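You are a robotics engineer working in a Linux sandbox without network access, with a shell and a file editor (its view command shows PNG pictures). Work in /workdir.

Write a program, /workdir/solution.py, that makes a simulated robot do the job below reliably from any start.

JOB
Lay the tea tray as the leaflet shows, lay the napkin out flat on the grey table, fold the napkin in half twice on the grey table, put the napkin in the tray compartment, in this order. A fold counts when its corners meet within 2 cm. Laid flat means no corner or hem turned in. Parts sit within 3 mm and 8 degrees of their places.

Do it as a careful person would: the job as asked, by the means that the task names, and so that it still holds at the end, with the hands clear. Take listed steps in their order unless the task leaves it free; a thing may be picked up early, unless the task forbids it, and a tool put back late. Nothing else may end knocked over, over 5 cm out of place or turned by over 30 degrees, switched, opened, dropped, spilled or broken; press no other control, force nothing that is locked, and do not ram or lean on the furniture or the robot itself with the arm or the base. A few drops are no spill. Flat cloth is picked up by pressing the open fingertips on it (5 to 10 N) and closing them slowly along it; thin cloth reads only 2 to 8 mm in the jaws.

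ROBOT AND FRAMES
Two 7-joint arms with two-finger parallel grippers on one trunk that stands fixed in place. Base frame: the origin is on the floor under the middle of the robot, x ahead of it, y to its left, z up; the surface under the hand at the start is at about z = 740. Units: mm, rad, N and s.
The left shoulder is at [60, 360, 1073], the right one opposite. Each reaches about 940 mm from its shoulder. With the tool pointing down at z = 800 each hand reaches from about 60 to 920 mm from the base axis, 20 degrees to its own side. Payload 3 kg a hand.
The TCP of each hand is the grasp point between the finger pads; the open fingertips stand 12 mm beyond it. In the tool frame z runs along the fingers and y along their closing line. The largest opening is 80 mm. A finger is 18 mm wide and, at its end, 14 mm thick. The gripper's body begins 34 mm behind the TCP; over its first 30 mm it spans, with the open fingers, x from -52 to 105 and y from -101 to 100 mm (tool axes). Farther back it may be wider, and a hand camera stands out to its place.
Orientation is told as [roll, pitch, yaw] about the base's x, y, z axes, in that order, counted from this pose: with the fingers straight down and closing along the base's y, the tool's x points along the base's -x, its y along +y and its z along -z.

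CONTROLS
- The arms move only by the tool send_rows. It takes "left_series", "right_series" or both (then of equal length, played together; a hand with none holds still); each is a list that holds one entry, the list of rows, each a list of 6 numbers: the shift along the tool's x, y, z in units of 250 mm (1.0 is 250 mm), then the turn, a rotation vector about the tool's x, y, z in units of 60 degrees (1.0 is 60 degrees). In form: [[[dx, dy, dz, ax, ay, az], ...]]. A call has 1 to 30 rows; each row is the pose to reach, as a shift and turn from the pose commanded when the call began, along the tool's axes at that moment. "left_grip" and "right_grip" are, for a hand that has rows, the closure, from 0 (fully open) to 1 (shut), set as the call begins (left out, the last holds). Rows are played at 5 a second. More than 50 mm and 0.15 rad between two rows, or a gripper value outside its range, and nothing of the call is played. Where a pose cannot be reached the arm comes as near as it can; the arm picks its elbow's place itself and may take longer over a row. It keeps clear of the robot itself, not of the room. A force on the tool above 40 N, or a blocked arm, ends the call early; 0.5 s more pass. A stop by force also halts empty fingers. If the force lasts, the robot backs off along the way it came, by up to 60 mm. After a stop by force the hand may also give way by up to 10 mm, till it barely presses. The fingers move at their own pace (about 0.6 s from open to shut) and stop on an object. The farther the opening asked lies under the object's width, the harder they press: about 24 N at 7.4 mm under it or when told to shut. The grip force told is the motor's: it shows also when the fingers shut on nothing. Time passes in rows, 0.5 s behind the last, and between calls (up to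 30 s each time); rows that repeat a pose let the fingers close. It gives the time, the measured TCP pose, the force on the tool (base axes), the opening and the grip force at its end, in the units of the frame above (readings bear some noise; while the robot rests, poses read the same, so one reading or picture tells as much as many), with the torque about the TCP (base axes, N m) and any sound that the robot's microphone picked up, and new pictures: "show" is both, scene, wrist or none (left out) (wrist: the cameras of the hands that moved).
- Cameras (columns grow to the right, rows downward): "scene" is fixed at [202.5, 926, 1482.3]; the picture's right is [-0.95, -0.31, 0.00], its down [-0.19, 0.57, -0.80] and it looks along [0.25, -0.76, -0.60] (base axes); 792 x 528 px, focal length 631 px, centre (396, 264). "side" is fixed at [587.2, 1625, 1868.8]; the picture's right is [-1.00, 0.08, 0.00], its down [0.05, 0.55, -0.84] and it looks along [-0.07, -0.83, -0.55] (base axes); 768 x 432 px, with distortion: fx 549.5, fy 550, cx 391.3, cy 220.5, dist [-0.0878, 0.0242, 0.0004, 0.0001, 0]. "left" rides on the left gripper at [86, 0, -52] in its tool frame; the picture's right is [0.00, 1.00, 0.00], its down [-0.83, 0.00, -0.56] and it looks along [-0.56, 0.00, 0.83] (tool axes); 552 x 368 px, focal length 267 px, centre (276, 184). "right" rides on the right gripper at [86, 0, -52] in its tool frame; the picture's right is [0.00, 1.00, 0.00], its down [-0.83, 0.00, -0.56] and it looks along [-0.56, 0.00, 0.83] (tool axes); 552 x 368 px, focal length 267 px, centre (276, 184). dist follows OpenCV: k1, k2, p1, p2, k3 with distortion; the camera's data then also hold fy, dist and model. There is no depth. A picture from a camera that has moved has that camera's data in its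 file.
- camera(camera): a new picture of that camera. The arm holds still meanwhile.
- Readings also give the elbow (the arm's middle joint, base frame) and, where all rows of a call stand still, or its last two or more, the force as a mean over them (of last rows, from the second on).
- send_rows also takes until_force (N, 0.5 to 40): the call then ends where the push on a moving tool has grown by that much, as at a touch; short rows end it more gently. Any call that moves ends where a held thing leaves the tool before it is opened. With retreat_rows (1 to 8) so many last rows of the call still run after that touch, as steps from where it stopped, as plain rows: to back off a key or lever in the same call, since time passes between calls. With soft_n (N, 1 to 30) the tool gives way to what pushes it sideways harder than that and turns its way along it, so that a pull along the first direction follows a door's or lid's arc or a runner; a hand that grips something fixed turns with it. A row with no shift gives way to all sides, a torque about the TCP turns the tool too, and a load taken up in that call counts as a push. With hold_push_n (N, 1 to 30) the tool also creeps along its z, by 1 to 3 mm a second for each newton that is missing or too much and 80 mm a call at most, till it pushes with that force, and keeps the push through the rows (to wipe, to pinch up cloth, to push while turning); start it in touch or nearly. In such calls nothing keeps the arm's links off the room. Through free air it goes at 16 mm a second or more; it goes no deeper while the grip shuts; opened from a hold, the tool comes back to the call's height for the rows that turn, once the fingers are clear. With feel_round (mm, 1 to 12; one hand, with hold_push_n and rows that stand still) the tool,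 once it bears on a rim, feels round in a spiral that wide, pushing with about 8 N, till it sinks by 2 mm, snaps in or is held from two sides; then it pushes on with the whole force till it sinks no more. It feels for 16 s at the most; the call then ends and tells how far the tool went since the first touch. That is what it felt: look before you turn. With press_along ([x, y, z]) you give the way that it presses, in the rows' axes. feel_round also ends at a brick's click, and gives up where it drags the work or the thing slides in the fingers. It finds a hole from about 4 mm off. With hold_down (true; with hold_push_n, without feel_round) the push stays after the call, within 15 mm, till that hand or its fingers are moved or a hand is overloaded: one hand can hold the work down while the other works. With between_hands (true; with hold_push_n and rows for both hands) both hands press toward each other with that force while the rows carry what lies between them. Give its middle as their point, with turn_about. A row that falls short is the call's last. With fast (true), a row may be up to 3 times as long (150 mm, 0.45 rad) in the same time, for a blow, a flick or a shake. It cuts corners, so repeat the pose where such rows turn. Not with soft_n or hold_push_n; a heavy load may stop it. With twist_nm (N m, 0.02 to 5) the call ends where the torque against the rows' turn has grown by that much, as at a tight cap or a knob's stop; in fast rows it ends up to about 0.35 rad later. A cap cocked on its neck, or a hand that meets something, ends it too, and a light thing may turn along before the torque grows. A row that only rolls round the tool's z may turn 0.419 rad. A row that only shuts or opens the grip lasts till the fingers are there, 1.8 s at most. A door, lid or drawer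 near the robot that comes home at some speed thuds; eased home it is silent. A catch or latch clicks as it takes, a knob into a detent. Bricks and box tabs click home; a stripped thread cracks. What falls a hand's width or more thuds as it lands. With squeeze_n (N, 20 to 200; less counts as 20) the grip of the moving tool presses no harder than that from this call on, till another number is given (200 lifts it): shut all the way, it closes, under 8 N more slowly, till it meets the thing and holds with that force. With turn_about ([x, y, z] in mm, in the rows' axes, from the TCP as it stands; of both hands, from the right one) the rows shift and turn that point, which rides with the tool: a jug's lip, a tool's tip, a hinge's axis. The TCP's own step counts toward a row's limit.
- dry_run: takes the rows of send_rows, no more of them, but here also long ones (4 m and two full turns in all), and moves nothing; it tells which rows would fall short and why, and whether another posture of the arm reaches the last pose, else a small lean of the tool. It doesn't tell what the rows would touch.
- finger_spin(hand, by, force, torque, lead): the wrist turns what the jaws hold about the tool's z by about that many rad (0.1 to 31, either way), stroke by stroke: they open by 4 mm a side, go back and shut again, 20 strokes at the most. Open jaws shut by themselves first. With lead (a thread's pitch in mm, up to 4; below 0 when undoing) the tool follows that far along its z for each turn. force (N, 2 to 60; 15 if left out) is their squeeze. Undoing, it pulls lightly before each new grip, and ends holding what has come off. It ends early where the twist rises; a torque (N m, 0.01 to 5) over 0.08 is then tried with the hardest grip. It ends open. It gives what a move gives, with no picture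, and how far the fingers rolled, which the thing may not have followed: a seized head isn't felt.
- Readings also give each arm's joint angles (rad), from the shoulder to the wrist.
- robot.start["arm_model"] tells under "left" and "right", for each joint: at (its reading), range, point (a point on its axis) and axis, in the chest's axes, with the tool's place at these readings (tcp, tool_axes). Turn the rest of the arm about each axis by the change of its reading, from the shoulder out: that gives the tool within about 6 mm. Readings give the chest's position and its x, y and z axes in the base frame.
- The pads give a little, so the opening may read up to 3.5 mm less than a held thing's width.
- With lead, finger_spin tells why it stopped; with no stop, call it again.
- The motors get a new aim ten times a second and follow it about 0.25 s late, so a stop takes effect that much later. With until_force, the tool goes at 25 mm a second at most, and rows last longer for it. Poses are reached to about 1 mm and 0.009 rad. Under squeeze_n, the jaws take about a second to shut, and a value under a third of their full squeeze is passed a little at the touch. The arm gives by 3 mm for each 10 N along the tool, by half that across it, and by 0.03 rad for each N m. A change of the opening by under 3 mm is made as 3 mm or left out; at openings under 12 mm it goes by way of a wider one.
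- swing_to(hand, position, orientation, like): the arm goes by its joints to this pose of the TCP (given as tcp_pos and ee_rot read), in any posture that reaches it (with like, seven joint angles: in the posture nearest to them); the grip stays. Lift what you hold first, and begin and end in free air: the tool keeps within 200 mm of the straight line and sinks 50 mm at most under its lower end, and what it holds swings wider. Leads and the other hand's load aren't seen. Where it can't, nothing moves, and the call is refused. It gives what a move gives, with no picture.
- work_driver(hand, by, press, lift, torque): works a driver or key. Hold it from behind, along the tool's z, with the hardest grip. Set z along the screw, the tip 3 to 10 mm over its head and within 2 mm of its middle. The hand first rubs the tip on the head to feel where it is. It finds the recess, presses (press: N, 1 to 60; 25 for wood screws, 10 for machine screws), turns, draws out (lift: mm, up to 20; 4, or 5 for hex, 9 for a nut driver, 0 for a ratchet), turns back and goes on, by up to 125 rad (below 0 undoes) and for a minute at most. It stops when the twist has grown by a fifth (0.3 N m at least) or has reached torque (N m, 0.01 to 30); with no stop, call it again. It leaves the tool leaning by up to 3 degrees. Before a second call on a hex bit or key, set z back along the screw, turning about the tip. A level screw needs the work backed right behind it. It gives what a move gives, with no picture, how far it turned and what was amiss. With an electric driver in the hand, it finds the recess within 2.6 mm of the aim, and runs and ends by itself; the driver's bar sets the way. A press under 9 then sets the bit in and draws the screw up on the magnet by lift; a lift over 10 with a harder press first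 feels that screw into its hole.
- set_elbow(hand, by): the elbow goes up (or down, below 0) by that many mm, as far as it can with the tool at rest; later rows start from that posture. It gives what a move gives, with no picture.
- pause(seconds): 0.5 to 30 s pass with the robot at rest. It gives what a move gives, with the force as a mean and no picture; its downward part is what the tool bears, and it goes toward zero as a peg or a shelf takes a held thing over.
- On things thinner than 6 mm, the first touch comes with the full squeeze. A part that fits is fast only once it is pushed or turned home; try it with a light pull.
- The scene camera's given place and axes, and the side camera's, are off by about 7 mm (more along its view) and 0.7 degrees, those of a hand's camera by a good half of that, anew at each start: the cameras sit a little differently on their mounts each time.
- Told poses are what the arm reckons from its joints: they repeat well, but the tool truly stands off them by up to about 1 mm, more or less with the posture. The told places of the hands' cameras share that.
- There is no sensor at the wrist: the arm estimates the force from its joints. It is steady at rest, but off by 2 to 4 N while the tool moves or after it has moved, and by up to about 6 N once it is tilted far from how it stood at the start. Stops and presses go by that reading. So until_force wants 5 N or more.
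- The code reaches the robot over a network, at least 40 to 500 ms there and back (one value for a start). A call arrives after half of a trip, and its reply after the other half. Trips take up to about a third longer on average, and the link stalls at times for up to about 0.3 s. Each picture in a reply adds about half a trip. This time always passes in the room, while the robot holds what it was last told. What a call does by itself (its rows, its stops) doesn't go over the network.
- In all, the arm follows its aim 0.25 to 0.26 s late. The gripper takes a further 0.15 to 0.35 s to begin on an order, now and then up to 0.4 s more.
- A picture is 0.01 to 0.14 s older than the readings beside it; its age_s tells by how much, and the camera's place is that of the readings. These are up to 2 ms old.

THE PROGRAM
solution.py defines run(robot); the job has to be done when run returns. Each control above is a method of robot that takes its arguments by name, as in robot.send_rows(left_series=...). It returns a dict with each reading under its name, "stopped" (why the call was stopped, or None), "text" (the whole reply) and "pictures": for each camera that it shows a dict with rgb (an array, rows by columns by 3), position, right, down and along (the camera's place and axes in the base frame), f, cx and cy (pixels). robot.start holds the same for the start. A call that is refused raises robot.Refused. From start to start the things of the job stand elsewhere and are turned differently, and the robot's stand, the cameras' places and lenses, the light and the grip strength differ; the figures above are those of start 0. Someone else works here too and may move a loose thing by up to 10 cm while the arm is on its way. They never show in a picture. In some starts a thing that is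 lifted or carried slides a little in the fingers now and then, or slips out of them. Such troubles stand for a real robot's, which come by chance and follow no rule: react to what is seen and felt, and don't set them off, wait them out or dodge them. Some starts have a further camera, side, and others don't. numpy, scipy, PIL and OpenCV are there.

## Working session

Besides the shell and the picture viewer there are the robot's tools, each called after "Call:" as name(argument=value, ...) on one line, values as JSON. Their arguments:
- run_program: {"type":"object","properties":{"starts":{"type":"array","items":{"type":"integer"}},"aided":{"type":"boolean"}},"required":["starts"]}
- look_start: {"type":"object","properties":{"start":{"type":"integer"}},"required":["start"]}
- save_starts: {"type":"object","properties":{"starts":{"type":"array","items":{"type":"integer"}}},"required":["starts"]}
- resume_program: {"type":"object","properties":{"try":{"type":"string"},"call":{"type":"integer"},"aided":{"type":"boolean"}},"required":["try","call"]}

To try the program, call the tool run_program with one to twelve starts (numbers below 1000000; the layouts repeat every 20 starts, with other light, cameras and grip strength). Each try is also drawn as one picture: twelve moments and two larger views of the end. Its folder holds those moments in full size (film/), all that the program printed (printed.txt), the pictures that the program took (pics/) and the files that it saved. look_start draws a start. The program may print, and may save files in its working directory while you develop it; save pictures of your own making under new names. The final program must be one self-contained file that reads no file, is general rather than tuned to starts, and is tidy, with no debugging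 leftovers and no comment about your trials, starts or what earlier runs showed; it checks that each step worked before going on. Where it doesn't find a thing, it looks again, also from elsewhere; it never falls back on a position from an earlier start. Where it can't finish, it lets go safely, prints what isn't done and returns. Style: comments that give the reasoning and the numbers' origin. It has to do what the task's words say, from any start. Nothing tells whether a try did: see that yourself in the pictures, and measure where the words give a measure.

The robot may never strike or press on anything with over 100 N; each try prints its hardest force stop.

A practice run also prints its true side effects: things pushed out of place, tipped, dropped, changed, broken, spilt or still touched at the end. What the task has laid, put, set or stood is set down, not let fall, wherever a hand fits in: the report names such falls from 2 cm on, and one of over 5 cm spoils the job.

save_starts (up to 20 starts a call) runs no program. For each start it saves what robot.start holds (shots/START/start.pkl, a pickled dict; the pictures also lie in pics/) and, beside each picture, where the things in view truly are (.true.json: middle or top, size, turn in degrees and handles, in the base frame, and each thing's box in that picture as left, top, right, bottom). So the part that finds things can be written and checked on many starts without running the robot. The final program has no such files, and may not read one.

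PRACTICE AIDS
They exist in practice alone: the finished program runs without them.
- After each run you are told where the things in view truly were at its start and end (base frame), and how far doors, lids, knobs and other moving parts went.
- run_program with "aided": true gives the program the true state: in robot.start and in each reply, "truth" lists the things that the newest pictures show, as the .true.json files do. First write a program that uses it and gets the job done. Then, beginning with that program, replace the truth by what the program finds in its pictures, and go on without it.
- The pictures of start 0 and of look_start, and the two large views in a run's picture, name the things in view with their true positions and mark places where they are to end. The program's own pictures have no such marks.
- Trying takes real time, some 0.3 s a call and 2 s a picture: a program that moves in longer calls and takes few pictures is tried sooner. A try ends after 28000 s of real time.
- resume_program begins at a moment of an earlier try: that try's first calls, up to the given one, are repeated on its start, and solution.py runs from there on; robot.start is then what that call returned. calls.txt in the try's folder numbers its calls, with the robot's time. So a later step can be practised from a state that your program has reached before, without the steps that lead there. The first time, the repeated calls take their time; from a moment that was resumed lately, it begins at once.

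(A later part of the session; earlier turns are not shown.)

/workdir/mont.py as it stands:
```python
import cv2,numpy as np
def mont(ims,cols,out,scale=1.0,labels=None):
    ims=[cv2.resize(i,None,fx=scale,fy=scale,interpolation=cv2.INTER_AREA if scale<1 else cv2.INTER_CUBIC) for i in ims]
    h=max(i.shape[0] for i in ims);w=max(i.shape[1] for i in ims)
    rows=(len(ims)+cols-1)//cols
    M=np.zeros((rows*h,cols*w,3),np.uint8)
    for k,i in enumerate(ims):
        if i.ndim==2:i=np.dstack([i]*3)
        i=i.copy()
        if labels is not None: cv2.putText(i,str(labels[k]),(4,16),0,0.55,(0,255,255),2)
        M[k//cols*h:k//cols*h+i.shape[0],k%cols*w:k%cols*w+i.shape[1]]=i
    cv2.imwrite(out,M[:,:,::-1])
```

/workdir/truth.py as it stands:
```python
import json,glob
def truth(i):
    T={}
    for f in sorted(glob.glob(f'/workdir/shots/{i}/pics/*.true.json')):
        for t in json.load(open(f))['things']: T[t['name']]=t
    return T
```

```bash
cd /workdir; python3 -c "
from truth import *
TT=[truth(i) for i in range(20)]
f=lambda v:[int(a) for a in v]
for n in ['tea cup', 'tea infuser', 'teapot lid','tea tray', 'white parts board']:
    print(n, TT[0][n]['size'])
    print('; '.join(f'{i}:{f(T[n][\"centre\"])} {int(T[n][\"yaw\"])} t{T[n][\"tilt\"]}' for i,T in enumerate(TT) if n in T))
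print(TT[12]['tea infuser'],TT[12]['tea cup'])
"
```

```text
tea cup [50.0, 50.0, 42.0]
0:[591, 510, 769] 15 t0; 1:[371, 412, 769] 14 t0; 2:[361, 426, 769] -144 t0; 3:[359, 509, 769] 139 t0; 4:[351, 514, 769] -89 t0; 5:[375, 416, 769] -124 t0; 6:[395, 476, 769] -143 t0; 7:[324, 557, 769] -177 t0; 8:[415, 401, 769] -160 t0; 9:[344, 508, 761] 109 t0; 10:[362, 439, 769] -81 t0; 11:[367, 500, 769] -32 t0; 12:[451, 585, 763] -4 t65; 13:[321, 371, 763] -172 t65; 14:[306, 591, 762] 98 t67; 15:[414, 512, 769] -65 t0; 16:[400, 524, 769] 75 t0; 17:[340, 421, 769] -66 t0; 18:[337, 418, 763] -44 t65; 19:[397, 487, 769] 76 t0
tea infuser [51.0, 51.0, 50.0]
0:[497, 479, 773] -85 t0; 1:[455, 380, 773] 112 t0; 2:[436, 505, 773] -90 t0; 3:[464, 343, 773] 162 t0; 4:[434, 510, 773] -89 t0; 5:[579, 284, 773] 11 t0; 6:[468, 464, 773] -90 t0; 7:[470, 407, 773] 103 t0; 8:[494, 237, 773] -77 t0; 9:[505, 494, 773] -93 t0; 10:[433, 413, 773] -92 t0; 11:[584, 501, 773] -174 t0; 12:[565, 594, 764] -18 t80; 13:[342, 188, 773] 162 t0; 14:[435, 451, 773] -4 t0; 15:[507, 497, 773] -95 t0; 16:[478, 567, 764] -96 t80; 17:[450, 445, 773] 44 t0; 18:[468, 487, 773] -1 t0; 19:[521, 491, 773] 128 t0
teapot lid [53.0, 53.0, 31.0]
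0:[504, 396, 763] -85 t0; 1:[477, 290, 763] -89 t0; 2:[485, 409, 763] -137 t0; 3:[561, 522, 761] -18 t26; 4:[435, 426, 763] -89 t0; 5:[445, 289, 763] -94 t0; 6:[469, 380, 763] -90 t0; 7:[398, 429, 763] -111 t0; 8:[589, 235, 763] 156 t0; 9:[504, 364, 763] -95 t0; 10:[431, 329, 763] -92 t0; 11:[458, 317, 761] -103 t24; 12:[502, 471, 763] 125 t0; 13:[436, 341, 761] -153 t25; 14:[304, 462, 763] -14 t0; 15:[518, 344, 761] 13 t27; 16:[487, 422, 763] 174 t0; 17:[533, 282, 763] 82 t0; 18:[492, 337, 763] 88 t0; 19:[529, 355, 763] -90 t0
tea tray [240.0, 324.0, 24.0]
0:[492, -179, 752] -89 t0; 1:[511, -281, 752] -25 t0; 2:[515, -254, 752] 79 t0; 3:[483, -212, 752] -173 t0; 4:[487, -267, 752] -155 t0; 5:[496, -260, 752] 162 t0; 6:[522, -230, 752] 1 t0; 7:[424, -111, 752] 0 t0; 8:[464, -320, 752] -3 t0; 9:[555, -164, 752] -9 t0; 10:[466, -241, 752] -109 t0; 11:[508, -182, 752] 118 t0; 12:[502, -114, 752] -54 t0; 13:[512, -479, 752] 5 t0; 14:[461, -254, 752] -140 t0; 15:[543, -220, 752] 27 t0; 16:[548, -278, 752] -83 t0; 17:[471, -337, 752] -73 t0; 18:[530, -303, 752] 163 t0; 19:[524, -216, 752] -18 t0
white parts board [180.0, 280.0, 8.0]
0:[515, 439, 744] -85 t0; 1:[491, 333, 744] -89 t0; 2:[483, 425, 744] -76 t0; 5:[463, 329, 744] -94 t0; 7:[427, 463, 744] -111 t0; 8:[492, 321, 744] -97 t0; 9:[523, 404, 744] -95 t0; 10:[447, 371, 744] -92 t0; 11:[477, 417, 744] -90 t0; 12:[511, 468, 744] -90 t0; 13:[435, 242, 744] -95 t0; 14:[437, 476, 744] -86 t0; 16:[496, 441, 744] -97 t0; 17:[470, 365, 744] -86 t0; 18:[510, 406, 744] -87 t0; 19:[509, 410, 744] -85 t0
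{'name': 'tea infuser', 'centre': [565.0, 594.0, 764.0], 'size': [51.0, 51.0, 50.0], 'yaw': -18.0, 'tilt': 80, 'foot_top_z': [725.0, 803.0], 'box': [199, 237, 224, 258]} {'name': 'tea cup', 'centre': [451.0, 585.0, 763.0], 'size': [50.0, 50.0, 42.0], 'yaw': -4.0, 'tilt': 65, 'foot_top_z': [721.0, 804.0], 'box': [201, 284, 224, 306]}
```

```bash
cd /workdir; mkdir -p src; cat > src/x0.py <<'E'
import numpy as np, cv2, time, pickle, os
from scipy.spatial.transform import Rotation as Rot
R0=np.diag([-1.,1,-1])
def rot(r,p,y): return Rot.from_euler('xyz',[r,p,y]).as_matrix()@R0
class B:
    def __init__(s,robot):
        s.r=robot; s.last=robot.start; s.log=[]
    def pose(s,h): return np.array(s.last[h+'_tcp_pos'],float), rot(*s.last[h+'_ee_rot'])
    def go(s,h,p,R,step=45,**kw):
        p0,Ra=s.pose(h); d=Ra.T@(np.array(p)-p0); w=Rot.from_matrix(Ra.T@R).as_rotvec()
        n=int(max(np.linalg.norm(d)/step,np.linalg.norm(w)/0.14))+1
        rows=[list(np.r_[d*k/n/250,w*k/n/(np.pi/3)]) for k in range(1,n+1)]
        t=time.time()
        s.last=s.r.send_rows(**{h+'_series':[rows]},**kw)
        q,Q=s.pose(h)
        print(h,np.round(p),'err',np.round(q-p,1),np.round(Rot.from_matrix(Q@R.T).as_rotvec(),3),s.last['stopped'],s.last['clock'],round(time.time()-t,1))
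    def look(s,h,name):
        r=s.r.camera(camera=h); s.log.append((name,r)); return r
    def aim(s,h,target,dist,yaw,tilt):
        # camera axis tilted from vertical by tilt toward +x(yaw)
        R=rot(0,np.arctan2(.5614,.8275)-tilt,yaw)
        al=R@np.array([-.5614,0,.8275]); c=np.array(target)-al*dist
        s.go(h,c-R@np.array([86,0,-52]),R)
E
cat src/x0.py - > solution.py <<'E'
def run(robot):
    b=B(robot)
    print(os.getcwd())
    b.aim('left',[830,230,880],210,0.05,1.0); r=b.look('left','l1'); print(r['text']); print(r.keys())
    b.aim('left',[830,60,880],210,0.05,1.0); b.look('left','l2')
    b.aim('left',[790,10,810],170,0.05,0.9); b.look('left','l3')
    b.aim('left',[588,83,750],300,0,0); b.look('left','n')
    b.aim('left',[500,440,750],300,0,0); b.look('left','p')
    b.aim('left',[611,401,780],190,0,0); b.look('left','p')
    b.aim('left',[611,401,780],210,1.5,0.9); b.look('left','p')
    b.aim('left',[500,440,780],210,0,0.9); b.look('left','p')
    b.aim('right',[492,-179,750],330,0,0); b.look('right','t')
    print(b.last['text'])
    print(robot.dry_run(left_series=[[[0,0,0.1,0,0,0],[0,4,0,0,0,0]]]))
    pickle.dump(b.log,open('log.pkl','wb'))
E
```

```text
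(no output)
```

Call:
run_program(starts=[0], aided=true)

```text
start 0: the program ran to its end; ended at 21 s after 19 calls; force stops 0; side effects: none; picture: runs/002_start0/film.png
truly, at the start (base frame, mm): tea tray middle [492.0, -179.0, 752.0], turned -89.0 degrees; clay teapot middle [611.0, 401.0, 779.0], turned -172.0 degrees; tea infuser middle [497.0, 479.0, 773.0], turned -85.0 degrees; teapot lid middle [504.0, 396.0, 763.0], turned -85.0 degrees; cup saucer middle [372.0, 362.0, 754.0], turned -96.0 degrees; tea cup middle [591.0, 510.0, 769.0], turned 15.0 degrees; napkin middle [588.0, 83.0, 757.0], its own corners [[500.0, 80.0, 741.0], [551.0, 176.0, 741.0], [639.0, 157.0, 741.0], [620.0, -52.0, 741.0]], 27% lying open; grey table top [635.0, 58.0, 740.0], turned 90.0 degrees; tray compartment top [437.0, -179.0, 748.0], turned -89.0 degrees; leaflet middle [835.0, 147.0, 873.0], turned -86.0 degrees; white parts board middle [515.0, 439.0, 744.0], turned -85.0 degrees
truly, at the end (base frame, mm): tea tray middle [492.0, -179.0, 752.0], turned -89.0 degrees; clay teapot middle [611.0, 401.0, 779.0], turned -172.0 degrees; tea infuser middle [497.0, 479.0, 773.0], turned -85.0 degrees; teapot lid middle [504.0, 396.0, 763.0], turned -85.0 degrees; cup saucer middle [372.0, 362.0, 754.0], turned -96.0 degrees; tea cup middle [591.0, 510.0, 769.0], turned 15.0 degrees; napkin middle [588.0, 83.0, 757.0], its own corners [[500.0, 80.0, 741.0], [551.0, 176.0, 741.0], [639.0, 157.0, 741.0], [620.0, -52.0, 741.0]], 27% lying open; grey table top [635.0, 58.0, 740.0], turned 90.0 degrees; tray compartment top [437.0, -179.0, 748.0], turned -89.0 degrees; white parts board middle [515.0, 439.0, 744.0], turned -85.0 degrees
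0]
left_force: [-0.3, -1.4, -0.2]
left_torque: [0.43, -0.1, -0.05]
left_width: 79.9
left_grip_force: 0.0
left_joint angles: [0.401, -0.173, -0.764, 2.95, -0.41, 0.031, 0.037]
left_elbow: [86.0, 410.9, 1394.9]
right_tcp_pos: [534.1, -178.9, 988.5]
right_ee_rot: [-0.004, 0.595, 0.0]
right_force: [0.5, -2.6, 0.3]
right_torque: [0.1, 0.12, -0.04]
right_width: 79.9
right_grip_force: 0.1
right_joint angles: [0.159, 0.318, 0.155, 1.833, 0.126, 1.564, 0.281]
right_elbow: [232.0, -319.9, 1347.9]
right joints allow a turn about the tool's z of: [1.745, -4.014]
chest position: [0.1, -0.1, 1073.1]
chest axes: [[1.0, 0.0002, -0.0001], [-0.0002, 1.0, 0.0], [0.0001, 0.0, 1.0]]
{'stopped': None, 'text': 'left hand would fall short: row 2 (row 2: the arm is stretched; short by 334.0 mm and 0.0 rad; no clear posture reaches the last pose from here)', 'left hand would fall short': 'row 2 (row 2: the arm is stretched; short by 334.0 mm and 0.0 rad; no clear posture reaches the last pose from here)', 'truth': [{'name': 'tea tray', 'centre': [492.0, -179.0, 752.0], 'size': [240.0, 324.0, 24.0], 'yaw': -89.0, 'tilt': 0, 'foot_top_z': [740.0, 764.0]}, {'name': 'clay teapot', 'centre': [611.0, 401.0, 779.0], 'size': [130.0, 74.0, 62.0], 'yaw': -172.0, 'tilt': 0, 'foot_top_z': [748.0, 810.0]}, {'name': 'tea infuser', 'centre': [497.0, 479.0, 773.0], 'size': [51.0, 51.0, 50.0], 'yaw': -85.0, 'tilt': 0, 'foot_top_z': [748.0, 798.0]}, {'name': 'teapot lid', 'centre': [504.0, 396.0, 763.0], 'size': [53.0, 53.0, 31.0], 'yaw': -85.0, 'tilt': 0, 'foot_top_z': [748.0, 779.0]}, {'name': 'cup saucer', 'centre': [372.0, 362.0, 754.0], 'size': [57.0, 57.0, 16.0], 'yaw': -96.0, 'tilt': 18, 'foot_top_z': [736.0, 771.0]}, {'name': 'tea cup', 'centre': [591.0, 510.0, 769.0], 'size': [50.0, 50.0, 42.0], 'yaw': 15.0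, 'tilt': 0, 'foot_top_z': [748.0, 790.0]}, {'name': 'napkin', 'centre': [588.0, 83.0, 757.0], 'corners': [[500.0, 80.0, 741.0], [620.0, -52.0, 741.0], [704.0, 53.0, 745.0], [544.0, 183.0, 754.0]], 'top_z': 793.0, 'own_corners': [[500.0, 80.0, 741.0], [551.0, 176.0, 741.0], [639.0, 157.0, 741.0], [620.0, -52.0, 741.0]], 'lies_open': 0.27}, {'name': 'grey table', 'top': [635.0, 58.0, 740.0], 'size': [1275.0, 690.0], 'yaw': 90.0}, {'name': 'tray compartment', 'top': [437.0, -179.0, 748.0], 'size': [226.0, 200.0], 'yaw': -89.0}, {'name': 'white parts board', 'centre': [515.0, 439.0, 744.0], 'size': [180.0, 280.0, 8.0], 'yaw': -85.0, 'tilt': 0, 'foot_top_z': [740.0, 748.0]}], 'pictures': {}}
```

```bash
cd /workdir; ls -R runs | head -40; cut -c1-400 runs/002_start0/printed.txt | head -50; cat runs/002_start0/calls.txt | head -8; python3 -c "
import pickle
from mont import *
L=pickle.load(open('runs/002_start0/log.pkl','rb'))
ims=[list(r['pictures'].values())[0]['rgb'][::-1,::-1] for n,r in L]
mont(ims[:3],2,'v/a.jpg',1.8)
mont(ims[3:],2,'v/b.jpg',1.6)
"
```

```text
runs:
002_start0

runs/002_start0:
calls.txt
film
film.png
log.pkl
pics
printed.txt
solution.py

runs/002_start0/film:
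00_0s.png
01_0s.png
02_7s.png
03_7s.png
04_7s.png
05_12s.png
06_12s.png
07_19s.png
08_19s.png
09_19s.png
10_21s.png
11_21s.png

runs/002_start0/pics:
000_left.json
000_left.png
000_right.json
000_right.png
000_scene.json
000_scene.png
000_side.json
000_side.png
002_left.json
002_left.png
004_left.json
004_left.png
006_left.json
/workdir/runs/002_start0
left [753. 226. 979.] err [-0.4 -0.2  0.4] [-0.004  0.003 -0.001] None 1.6 1.9
taken
dict_keys(['stopped', 'text', 'taken', 'truth', 'pictures'])
left [753.  56. 979.] err [-0.5 -0.6 -0.4] [ 0.005 -0.003  0.003] None 3.3 1.9
left [755.   8. 892.] err [1.2 1.  0.1] [-0.     0.002 -0.003] None 4.5 0.6
left [630.  83. 959.] err [-0.5 -0.7 -0.5] [-0.    -0.009 -0.002] None 6.6 1.2
left [542. 440. 959.] err [-0.5 -1.3 -0.1] [0.002 0.01  0.001] None 9.8 2.4
left [653. 401. 879.] err [0.1 1.9 0.5] [-0.003 -0.001  0.002] None 12.1 1.0
left [606. 334. 887.] err [-0.1 -0.8 -0.3] [-0.004 -0.004 -0.004] None 16.1 4.0
left [433. 440. 887.] err [-1.  -1.   0.5] [ 0.002 -0.003 -0.004] None 19.0 1.9
right [ 534. -179.  989.] err [ 0.1  0.1 -0.2] [-0.003 -0.001  0.002] None 20.8 1.5
clock: 20.8
left_tcp_pos: [432.6, 439.7, 886.9]
left_ee_rot: [0.003, -0.305, 0.0]
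left_force: [-0.3, -1.4, -0.2]
left_torque: [0.43, -0.1, -0.05]
left_width: 79.9
left_grip_force: 0.0
left_joint angles: [0.401, -0.173, -0.764, 2.95, -0.41, 0.031, 0.037]
left_elbow: [86.0, 410.9, 1394.9]
right_tcp_pos: [534.1, -178.9, 988.5]
right_ee_rot: [-0.004, 0.595, 0.0]
right_force: [0.5, -2.6, 0.3]
right_torque: [0.1, 0.12, -0.04]
right_width: 79.9
right_grip_force: 0.1
right_joint angles: [0.159, 0.318, 0.155, 1.833, 0.126, 1.564, 0.281]
right_elbow: [232.0, -319.9, 1347.9]
right joints allow a turn about the tool's z of: [1.745, -4.014]
chest position: [0.1, -0.1, 1073.1]
chest axes: [[1.0, 0.0002, -0.0001], [-0.0002, 1.0, 0.0], [0.0001, 0.0, 1.0]]
{'stopped': None, 'text': 'left hand would fall short: row 2 (row 2: the arm is stretched; short by 334.0 mm and 0.0 rad; no clear posture reaches the last pose from here)', 'left hand would fall short': 'row 2 (row 2: the arm is stretched; short by 334.0 mm and 0.0 rad; no clear posture reaches the last pose from here)', 'truth': [{'name': 'tea tray', 'centre': [492.0, -179.0, 752.0], 'size': [24
1 1.6 s send_rows
2 1.7 s camera
3 3.3 s send_rows
4 3.3 s camera
5 4.5 s send_rows
6 4.6 s camera
7 6.6 s send_rows
8 6.7 s camera
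```

View /workdir/v/a.jpg

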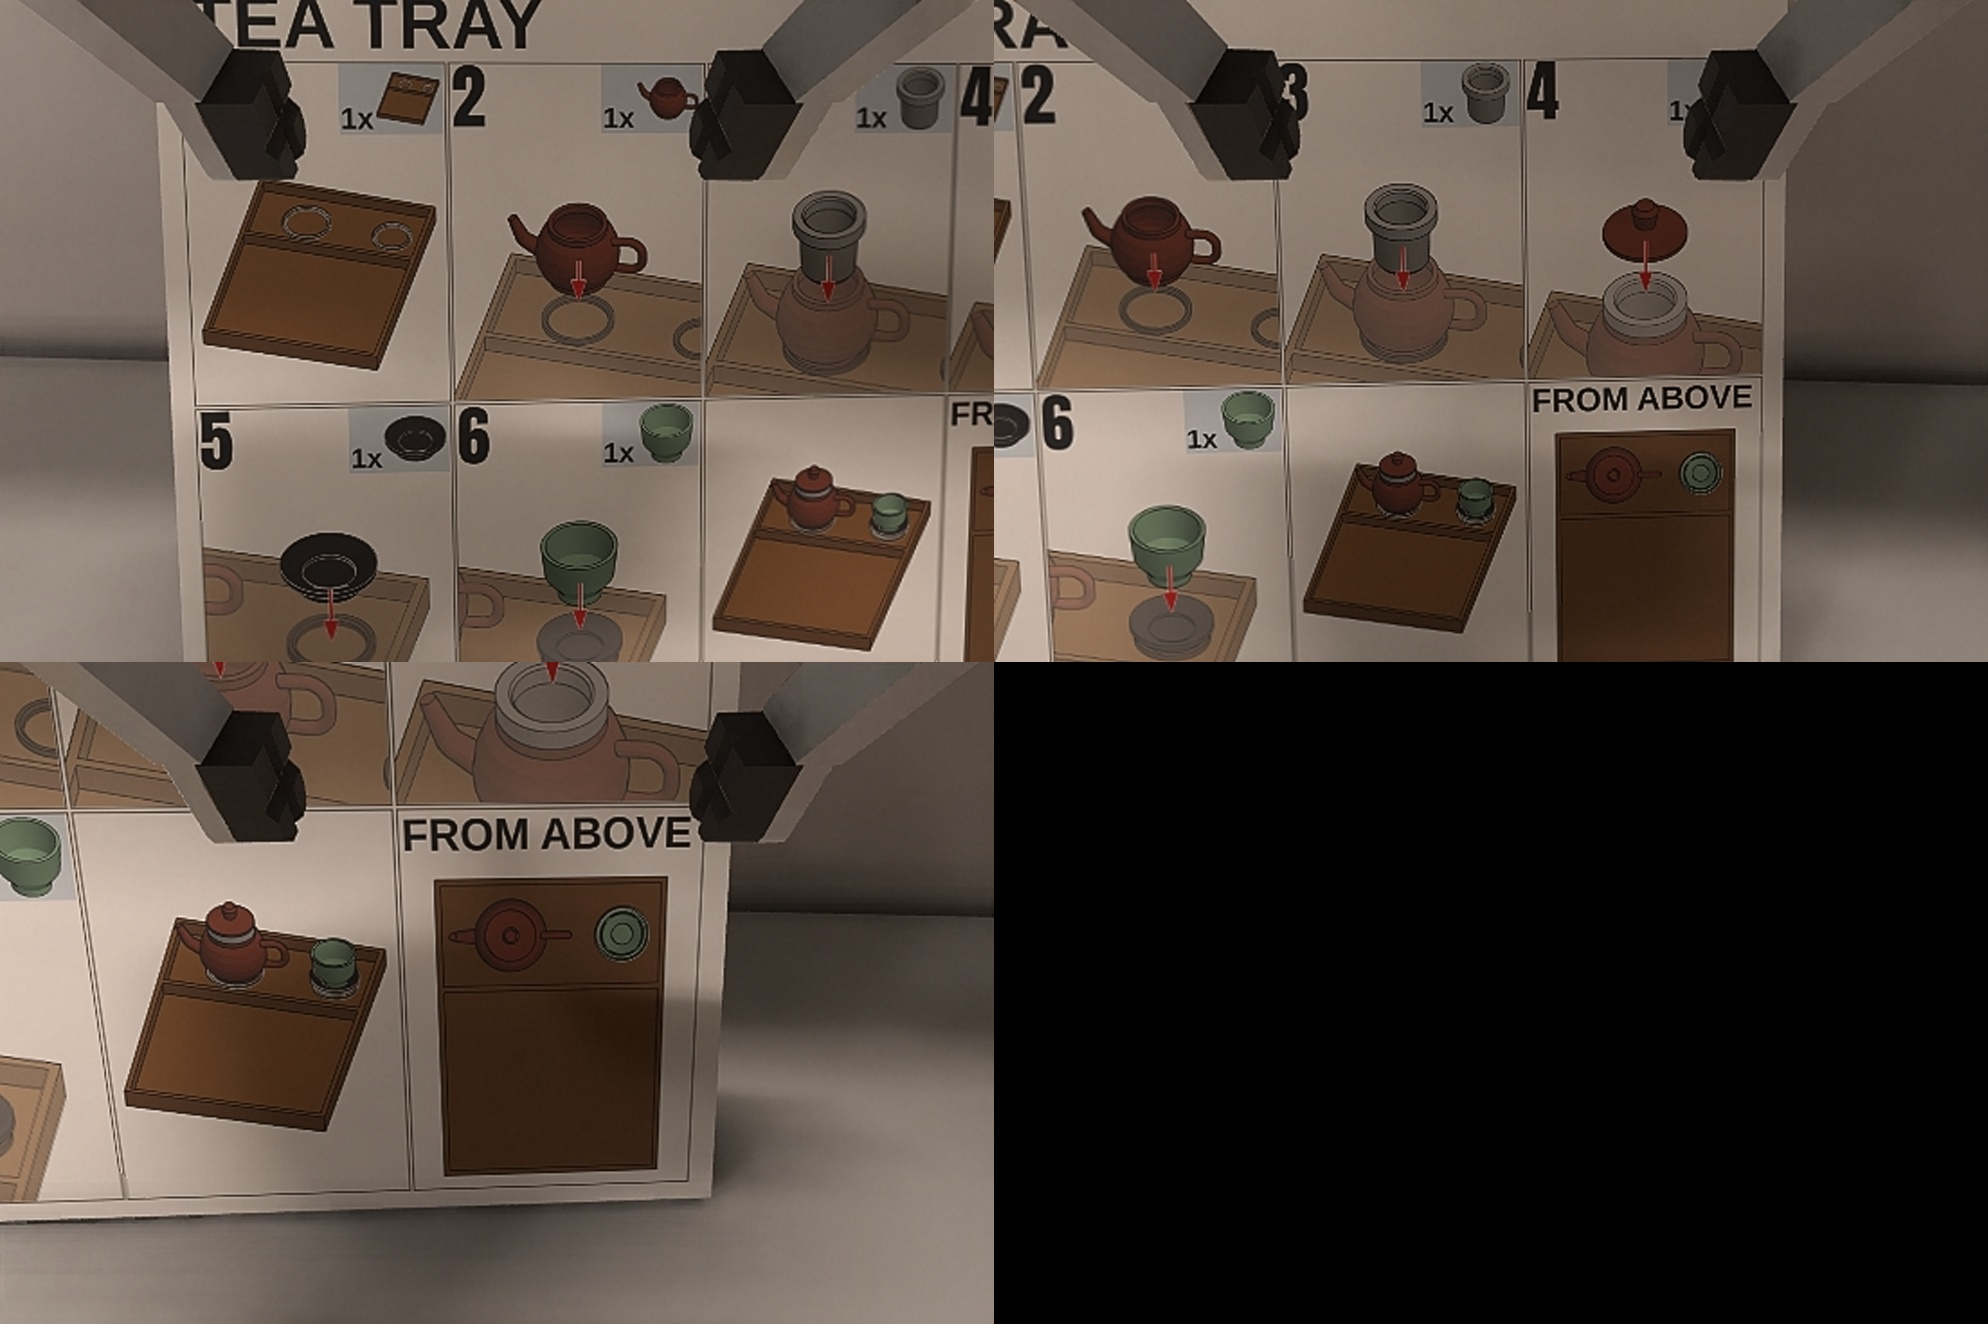

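View /workdir/v/b.jpg

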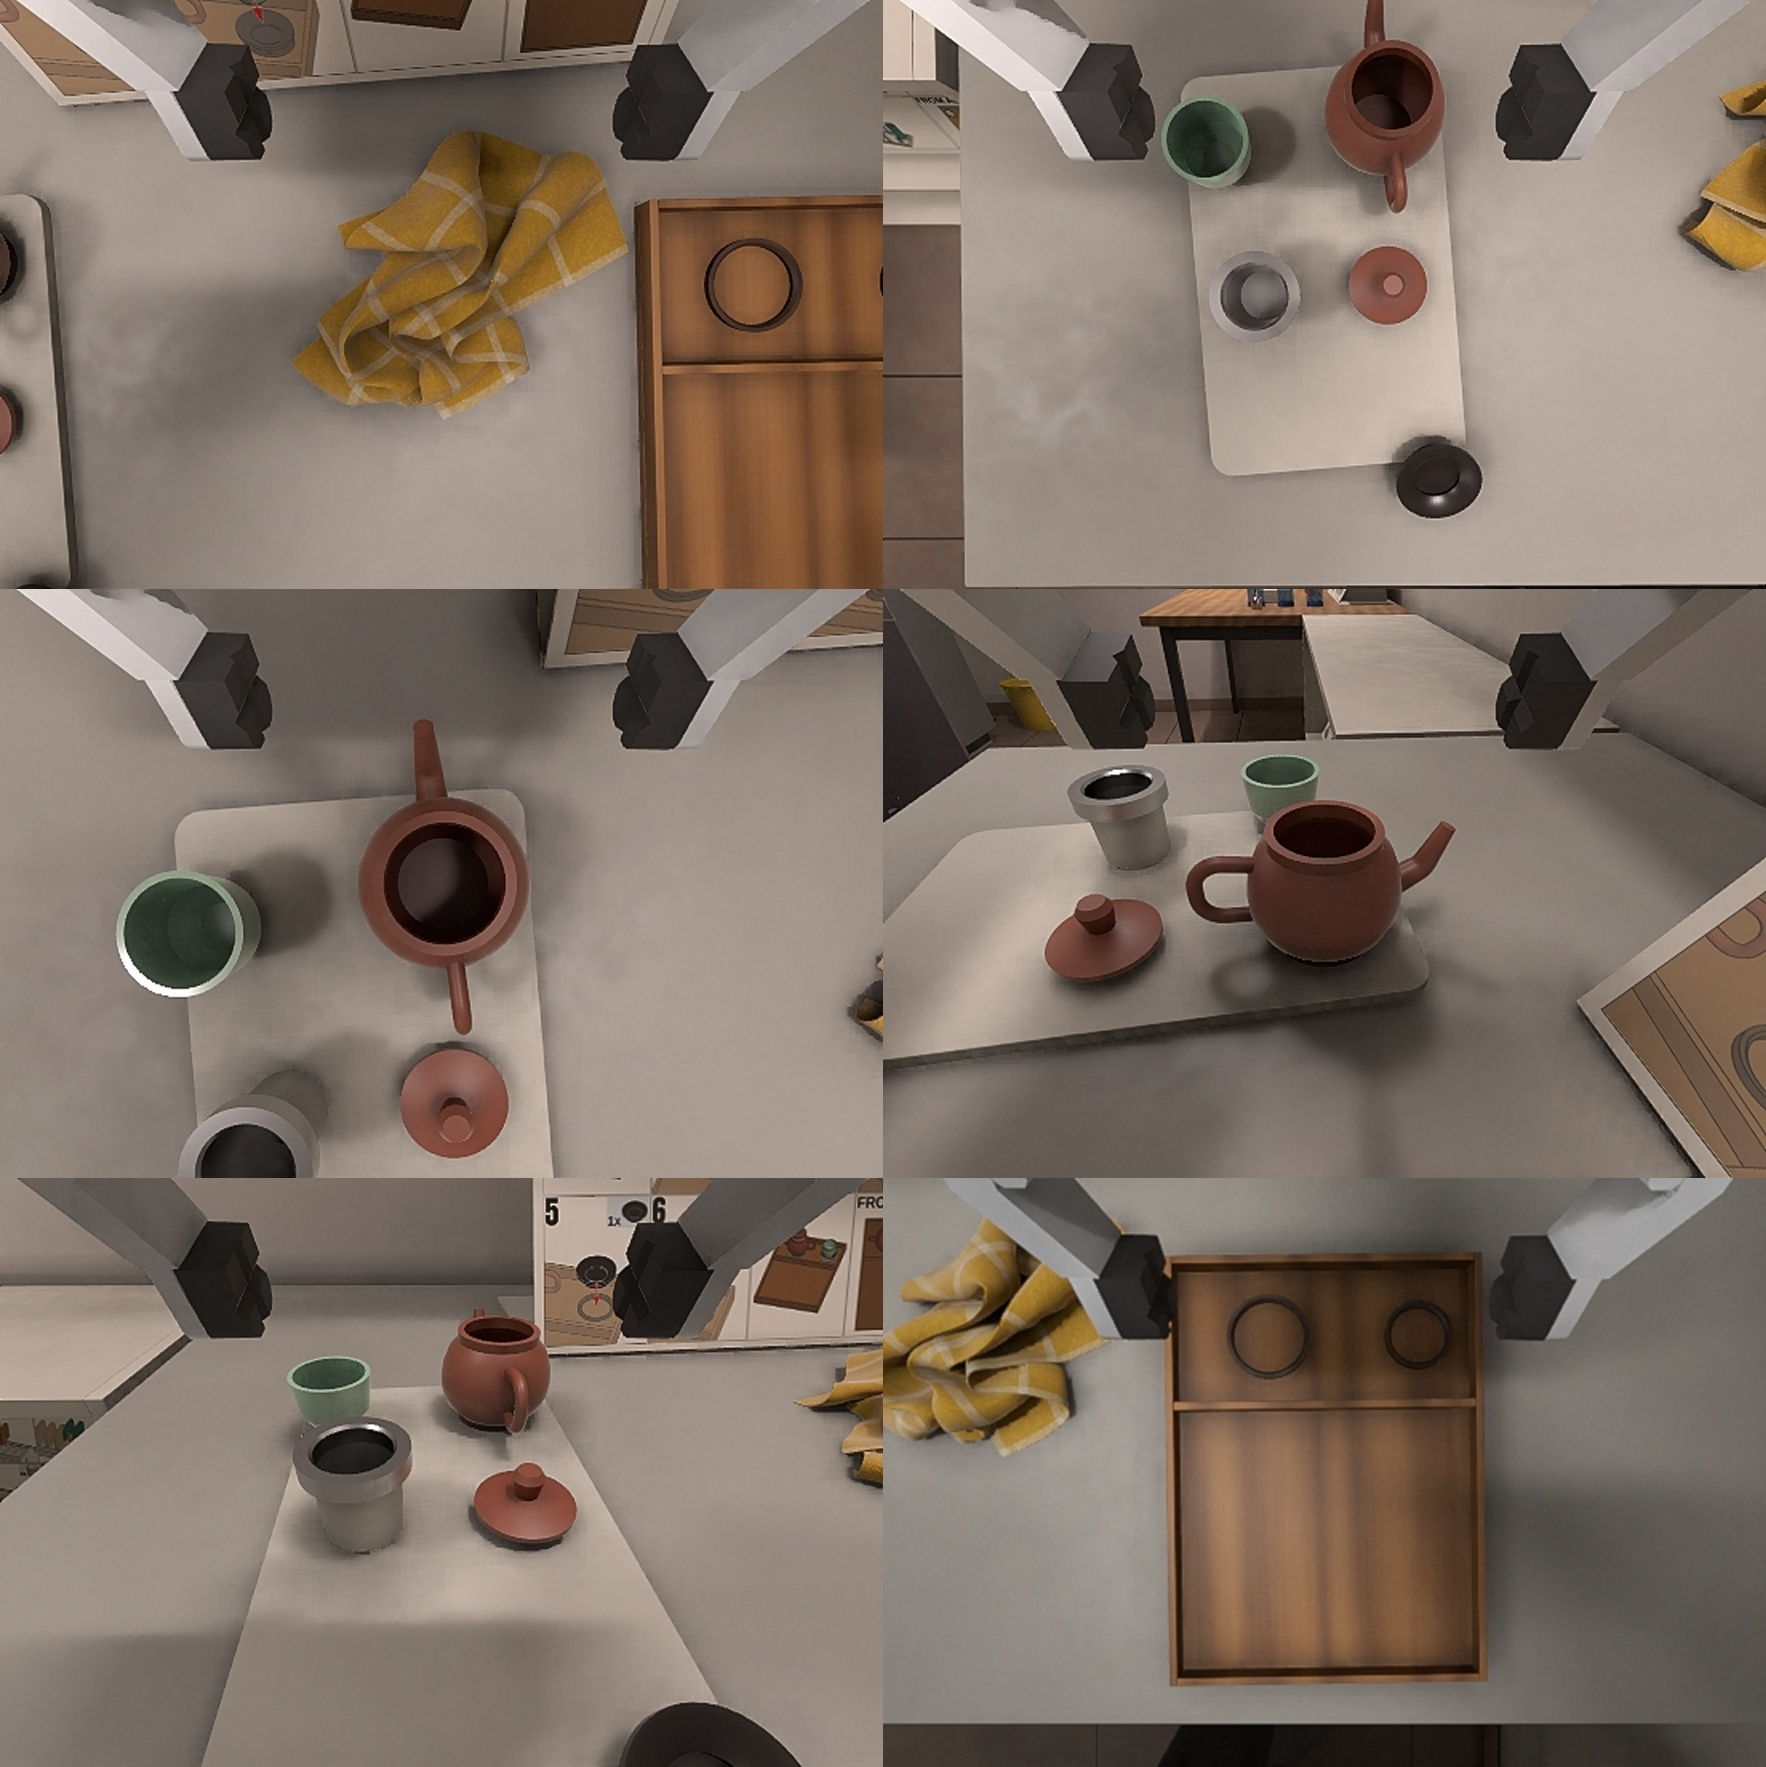

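```bash
cd /workdir
cat > src/x1.py <<'E'
import numpy as np, cv2, time, pickle, os
from scipy.spatial.transform import Rotation as Rot
np.set_printoptions(suppress=True,precision=1,linewidth=200)
R0=np.diag([-1.,1,-1])
A=lambda *a: np.array(a,float)
def rot(r,p,y): return Rot.from_euler('xyz',[r,p,y]).as_matrix()@R0
def rv(v): return Rot.from_rotvec(v).as_matrix()
class B:
    def __init__(s,robot):
        s.r=robot; s.last=robot.start; s.log=[]; s.tr=robot.start.get('truth')
        if 'left_tcp_pos' not in s.last: s.last=robot.pause(seconds=0.5)
    def pose(s,h): return np.array(s.last[h+'_tcp_pos'],float), rot(*s.last[h+'_ee_rot'])
    def play(s,paths,grip={},**kw):
        a={}
        for h,path in paths.items():
            p0,Ra=s.pose(h)
            a[h+'_series']=[[list(np.r_[Ra.T@(p-p0)/250,Rot.from_matrix(Ra.T@R).as_rotvec()/(np.pi/3)]) for p,R in path]]
            if h in grip: a[h+'_grip']=1-grip[h]/80
        t=time.time()
        s.last=s.r.send_rows(**a,**kw)
        for h in paths:
            q,Q=s.pose(h);p,R=paths[h][-1]
            print(h[0],q,'err',q-p,round(Rot.from_matrix(Q@R.T).magnitude(),3),'w',s.last[h+'_width'],'F',s.last[h+'_force'],s.last['stopped'],s.last['clock'],round(time.time()-t,1))
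    def go(s,goals,step=45,grip={},**kw):
        n=1;D={}
        for h,(p,R) in goals.items():
            p0,Ra=s.pose(h)
            if R is None:R=Ra
            d=np.array(p)-p0; w=Rot.from_matrix(R@Ra.T).as_rotvec();D[h]=p0,Ra,d,w
            n=max(n,int(max(np.linalg.norm(d)/step,np.linalg.norm(w)/0.14))+1)
        s.play({h:[(p0+d*k/n,rv(w*k/n)@Ra) for k in range(1,n+1)] for h,(p0,Ra,d,w) in D.items()},grip,**kw)
    def hold(s,hs,n,grip={},**kw): s.play({h:[s.pose(h)]*n for h in hs},grip,**kw)
    def look(s,c,name=''):
        r=s.r.camera(camera=c); r['state']={k:v for k,v in s.last.items() if k not in('pictures','truth')}; s.log.append((name,r)); s.tr=r.get('truth'); return r
    def nap(s):
        for t in s.tr:
            if t['name']=='napkin':
                c=np.array(t['own_corners']);print('NAP',c.tolist(),t['lies_open'],t['top_z'],np.linalg.norm(c-np.roll(c,-1,0),axis=1),{k:v for k,v in t.items() if k not in('name','centre','corners','own_corners','lies_open','top_z')});return c
    def aim(s,h,target,dist,yaw,tilt):
        R=rot(0,np.arctan2(.5614,.8275)-tilt,yaw)
        al=R@np.array([-.5614,0,.8275]); c=np.array(target)-al*dist
        s.go({h:(c-R@np.array([86,0,-52]),R)})
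    def save(s): pickle.dump(s.log,open('log.pkl','wb'))
    def pinch(s,h,xy,R,w=30,push=7,z=755):
        s.go({h:(A(*xy,830),R)},grip={h:w})
        s.go({h:(A(*xy,z+4),R)})
        s.hold([h],5,hold_push_n=push); s.look(h,'pressed')
        s.hold([h],9,grip={h:0},hold_push_n=push,squeeze_n=100); s.look(h,'shut')
L,Rr='left','right'
def run(robot):
    b=B(robot)
    try: main(b)
    finally: b.save()
E
cat > show.py <<'E'
import sys,pickle,glob
from mont import *
d=sorted(glob.glob('/workdir/runs/'+sys.argv[1]+'*'))[-1]
L=pickle.load(open(d+'/log.pkl','rb'))
sel=eval('list(range(len(L)))['+sys.argv[2]+']') if len(sys.argv)>2 and ':' in sys.argv[2] else (eval('['+sys.argv[2]+']') if len(sys.argv)>2 else range(len(L)))
ims=[];lab=[]
for k in sel:
    n,r=L[k];c,p=list(r['pictures'].items())[0];im=p['rgb']
    if c in('left','right'):im=im[::-1,::-1]
    else: im=cv2.resize(im,(552,368),interpolation=cv2.INTER_AREA)
    ims.append(np.ascontiguousarray(im));lab.append(f'{k} {c} {n}')
mont(ims,int(sys.argv[3]) if len(sys.argv)>3 else 3,'v/a.jpg',float(sys.argv[4]) if len(sys.argv)>4 else 1,lab)
E
cat src/x1.py - > solution.py <<'E'
def main(b):
    c=b.nap()
    m=c[:,:2].mean(0)
    RL,RR=rot(0,0,-np.pi/2),rot(0,0,np.pi/2)
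    def g(k):
        d=m-c[k,:2]; return c[k,:2]+d/np.linalg.norm(d)*15
    b.go({L:(A(*g(2),950),RL),Rr:(A(*g(3),950),RR)})
    b.look(L);b.look(Rr)
    b.pinch(L,g(2),RL,40); b.pinch(Rr,g(3),RR,40)
    b.go({L:(A(480,210,1100),RL),Rr:(A(480,-10,1100),RR)},step=30)
    b.look('scene');b.nap()
    for d in (130,140,150,160,170):
        b.go({L:(A(480,100+d,1130),RL),Rr:(A(480,100-d,1130),RR)},step=30)
        b.hold([L,Rr],3)
        b.look('side');b.nap()
        if b.last['right_force'][1]-b.last['left_force'][1]>8: break
    b.look(L);b.look(Rr);b.look('scene')
E
```

```text
(no output)
```

Call:
run_program(starts=[3], aided=true)

```text
start 3: the program ran to its end; ended at 38 s after 35 calls; force stops 0; side effects: te napkin is still touched; picture: runs/003_start3/film.png
truly, at the start (base frame, mm): tea tray middle [483.0, -212.0, 752.0], turned -173.0 degrees; clay teapot middle [591.0, 406.0, 779.0], turned -15.0 degrees; tea infuser middle [464.0, 343.0, 773.0], turned 162.0 degrees; teapot lid middle [561.0, 522.0, 761.0], turned -18.0 degrees; cup saucer middle [360.0, 383.0, 756.0], turned 175.0 degrees; tea cup middle [359.0, 509.0, 769.0], turned 139.0 degrees; napkin middle [467.0, 115.0, 760.0], its own corners [[383.0, 98.0, 741.0], [424.0, 194.0, 741.0], [499.0, 193.0, 741.0], [505.0, 2.0, 741.0]], 25% lying open; grey table top [585.0, 58.0, 740.0], turned 90.0 degrees; tray compartment top [476.0, -158.0, 748.0], turned -173.0 degrees; leaflet middle [790.0, 18.0, 873.0], turned -89.0 degrees
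truly, at the end (base frame, mm): tea tray middle [483.0, -212.0, 752.0], turned -173.0 degrees; clay teapot middle [591.0, 406.0, 779.0], turned -15.0 degrees; tea infuser middle [464.0, 343.0, 773.0], turned 162.0 degrees; teapot lid middle [561.0, 522.0, 761.0], turned -18.0 degrees; cup saucer middle [360.0, 383.0, 756.0], turned 175.0 degrees; tea cup middle [359.0, 509.0, 769.0], turned 139.0 degrees; napkin middle [481.0, 239.0, 929.0], its own corners [[488.0, 295.0, 741.0], [447.0, 244.0, 833.0], [483.0, 286.0, 1107.0], [464.0, 280.0, 870.0]], 9% lying open; grey table top [585.0, 58.0, 740.0], turned 90.0 degrees; tray compartment top [476.0, -158.0, 748.0], turned -173.0 degrees; white parts board middle [473.0, 427.0, 744.0], turned -93.0 degrees; leaflet middle [790.0, 18.0, 873.0], turned -89.0 degrees
.7  230.1 1129.6] err [ 0.7  0.1 -0.4] 0.004 w 1.9 F [-1.2, 0.6, -0.5] None 27.0 3.3
r [ 480.8  -29.9 1129.7] err [ 0.8  0.1 -0.3] 0.004 w 0.0 F [0.1, -0.1, -0.2] None 27.0 3.3
l [ 480.6  229.7 1129.4] err [-0.1 -0.4 -0.2] 0.001 w 1.9 F [-0.8, 0.6, 0.4] None 28.2 3.3
r [ 480.5  -29.9 1129.8] err [-0.3  0.   0.1] 0.0 w 0.0 F [-0.2, 0.3, 0.1] None 28.2 3.3
NAP [[482.0, 261.0, 741.0], [446.0, 205.0, 833.0], [483.0, 246.0, 1107.0], [462.0, 244.0, 871.0]] 0.1 1137.0 [113.6 279.5 236.9 132.6] {}
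l [ 479.8  240.1 1129.8] err [-0.2  0.1 -0.2] 0.004 w 1.9 F [-0.4, -0.7, 1.2] None 29.3 2.9
r [ 480.   -40.4 1129.8] err [ 0.  -0.4 -0.2] 0.009 w 0.0 F [0.1, -0.8, 0.1] None 29.3 2.9
l [ 479.7  240.1 1129.9] err [-0.1  0.   0.1] 0.0 w 1.9 F [-0.7, -0.6, 1.3] None 30.5 3.2
r [ 479.9  -40.  1129.8] err [-0.1  0.4  0. ] 0.002 w 0.0 F [-0.2, -0.6, 0.5] None 30.5 3.2
NAP [[492.0, 266.0, 741.0], [449.0, 216.0, 833.0], [483.0, 257.0, 1108.0], [467.0, 253.0, 871.0]] 0.1 1137.0 [113.2 280.1 237.6 133. ] {}
l [ 479.8  250.  1129.9] err [-0.2  0.  -0.1] 0.007 w 1.9 F [-1.2, -1.4, 0.2] None 31.5 2.6
r [ 480.8  -50.2 1130.8] err [ 0.8 -0.2  0.8] 0.004 w 0.0 F [0.9, 0.1, 1.2] None 31.5 2.6
l [ 479.8  250.2 1129.9] err [0.  0.2 0. ] 0.001 w 1.9 F [-1.5, -1.3, 0.7] None 32.7 3.4
r [ 480.6  -50.1 1130.7] err [-0.2  0.1 -0.1] 0.002 w 0.0 F [0.7, 0.1, 1.1] None 32.7 3.4
NAP [[490.0, 275.0, 741.0], [448.0, 225.0, 833.0], [483.0, 266.0, 1107.0], [466.0, 262.0, 871.0]] 0.09 1137.0 [112.8 279.3 236.6 132.8] {}
l [ 480.2  260.  1130.6] err [0.2 0.  0.6] 0.006 w 1.9 F [-0.5, -1.6, 0.1] None 33.8 2.6
r [ 479.5  -60.  1129.3] err [-0.5  0.  -0.7] 0.004 w 0.0 F [-0.5, 0.3, 0.9] None 33.8 2.6
l [ 480.2  259.7 1130.6] err [ 0.  -0.3  0. ] 0.0 w 1.9 F [-0.4, -1.9, 0.2] None 35.0 3.0
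r [ 479.5  -59.7 1129.2] err [ 0.   0.3 -0.1] 0.002 w 0.0 F [-0.5, 0.1, 0.9] None 35.0 3.0
NAP [[487.0, 285.0, 741.0], [450.0, 235.0, 834.0], [483.0, 276.0, 1108.0], [466.0, 272.0, 872.0]] 0.09 1138.0 [111.9 279.  236.6 133.3] {}
l [ 480.2  270.3 1129.6] err [ 0.2  0.3 -0.4] 0.007 w 1.9 F [-0.9, 0.8, 0.7] None 36.0 2.7
r [ 480.1  -70.5 1129.9] err [ 0.1 -0.5 -0.1] 0.006 w 0.0 F [-0.2, 0.3, 0.4] None 36.0 2.7
l [ 479.9  270.1 1129.7] err [-0.3 -0.2  0.1] 0.001 w 1.9 F [-1.0, 0.8, 1.2] None 37.2 3.5
r [ 480.   -70.2 1130.3] err [-0.1  0.3  0.4] 0.002 w 0.0 F [-0.5, 0.6, 0.2] None 37.2 3.5
NAP [[488.0, 295.0, 741.0], [450.0, 247.0, 833.0], [483.0, 286.0, 1107.0], [467.0, 283.0, 871.0]] 0.1 1137.0 [110.5 278.7 236.6 132.2] {}
```

```bash
cd /workdir; python3 show.py 003 0: 4 0.8; cat runs/003*/printed.txt | head -14
```

```text
NAP [[383.0, 98.0, 741.0], [424.0, 194.0, 741.0], [499.0, 193.0, 741.0], [505.0, 2.0, 741.0]] 0.25 801.0 [104.4  75.  191.1 155.2] {}
l [490.9 180.2 950.4] err [ 0.1 -0.2  0.4] 0.005 w 80.2 F [-0.9, 0.7, 1.2] None 3.1 3.5
r [498.9  15.7 950.4] err [-0.1 -0.   0.4] 0.0 w 80.2 F [-0.3, 0.6, 0.6] None 3.1 3.6
l [490.1 180.8 829.8] err [-0.7  0.4 -0.2] 0.003 w 39.9 F [-2.4, 0.5, 1.9] None 4.7 1.5
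l [491.6 180.2 759.3] err [ 0.8 -0.2  0.3] 0.002 w 39.9 F [-2.0, 0.5, 1.0] None 5.7 2.7
l [491.  180.1 754.6] err [-0.6 -0.1 -4.7] 0.003 w 39.9 F [-1.6, 1.9, 8.2] None 7.3 5.9
l [491.4 180.1 754.6] err [0.4 0.  0. ] 0.007 w 1.9 F [-2.9, 0.7, 7.0] None 14.8 17.5
r [499.3  15.3 830.5] err [ 0.3 -0.4  0.5] 0.003 w 39.9 F [-0.2, -1.0, 0.0] None 16.7 6.1
r [499.   15.5 758. ] err [-0.  -0.2 -1. ] 0.003 w 39.9 F [-2.0, -1.3, 0.6] None 17.7 3.6
r [499.3  16.2 753.3] err [ 0.3  0.7 -4.7] 0.01 w 39.9 F [-1.5, -2.1, 7.5] None 19.3 5.6
r [499.8  16.2 753.5] err [0.5 0.  0.2] 0.009 w 0.0 F [-0.2, -1.1, 8.6] None 22.5 6.6
l [ 479.1  208.5 1097.4] err [-0.9 -1.5 -2.6] 0.007 w 1.9 F [-1.2, 1.0, 0.2] None 25.8 12.4
r [ 480.4  -10.8 1096.5] err [ 0.4 -0.8 -3.5] 0.004 w 0.0 F [0.0, -0.5, -0.8] None 25.8 12.4
NAP [[523.0, 114.0, 741.0], [496.0, 207.0, 804.0], [484.0, 225.0, 1076.0], [533.0, 156.0, 843.0]] 0.11 1105.0 [115.5 272.9 247.9 110.8] {}
```

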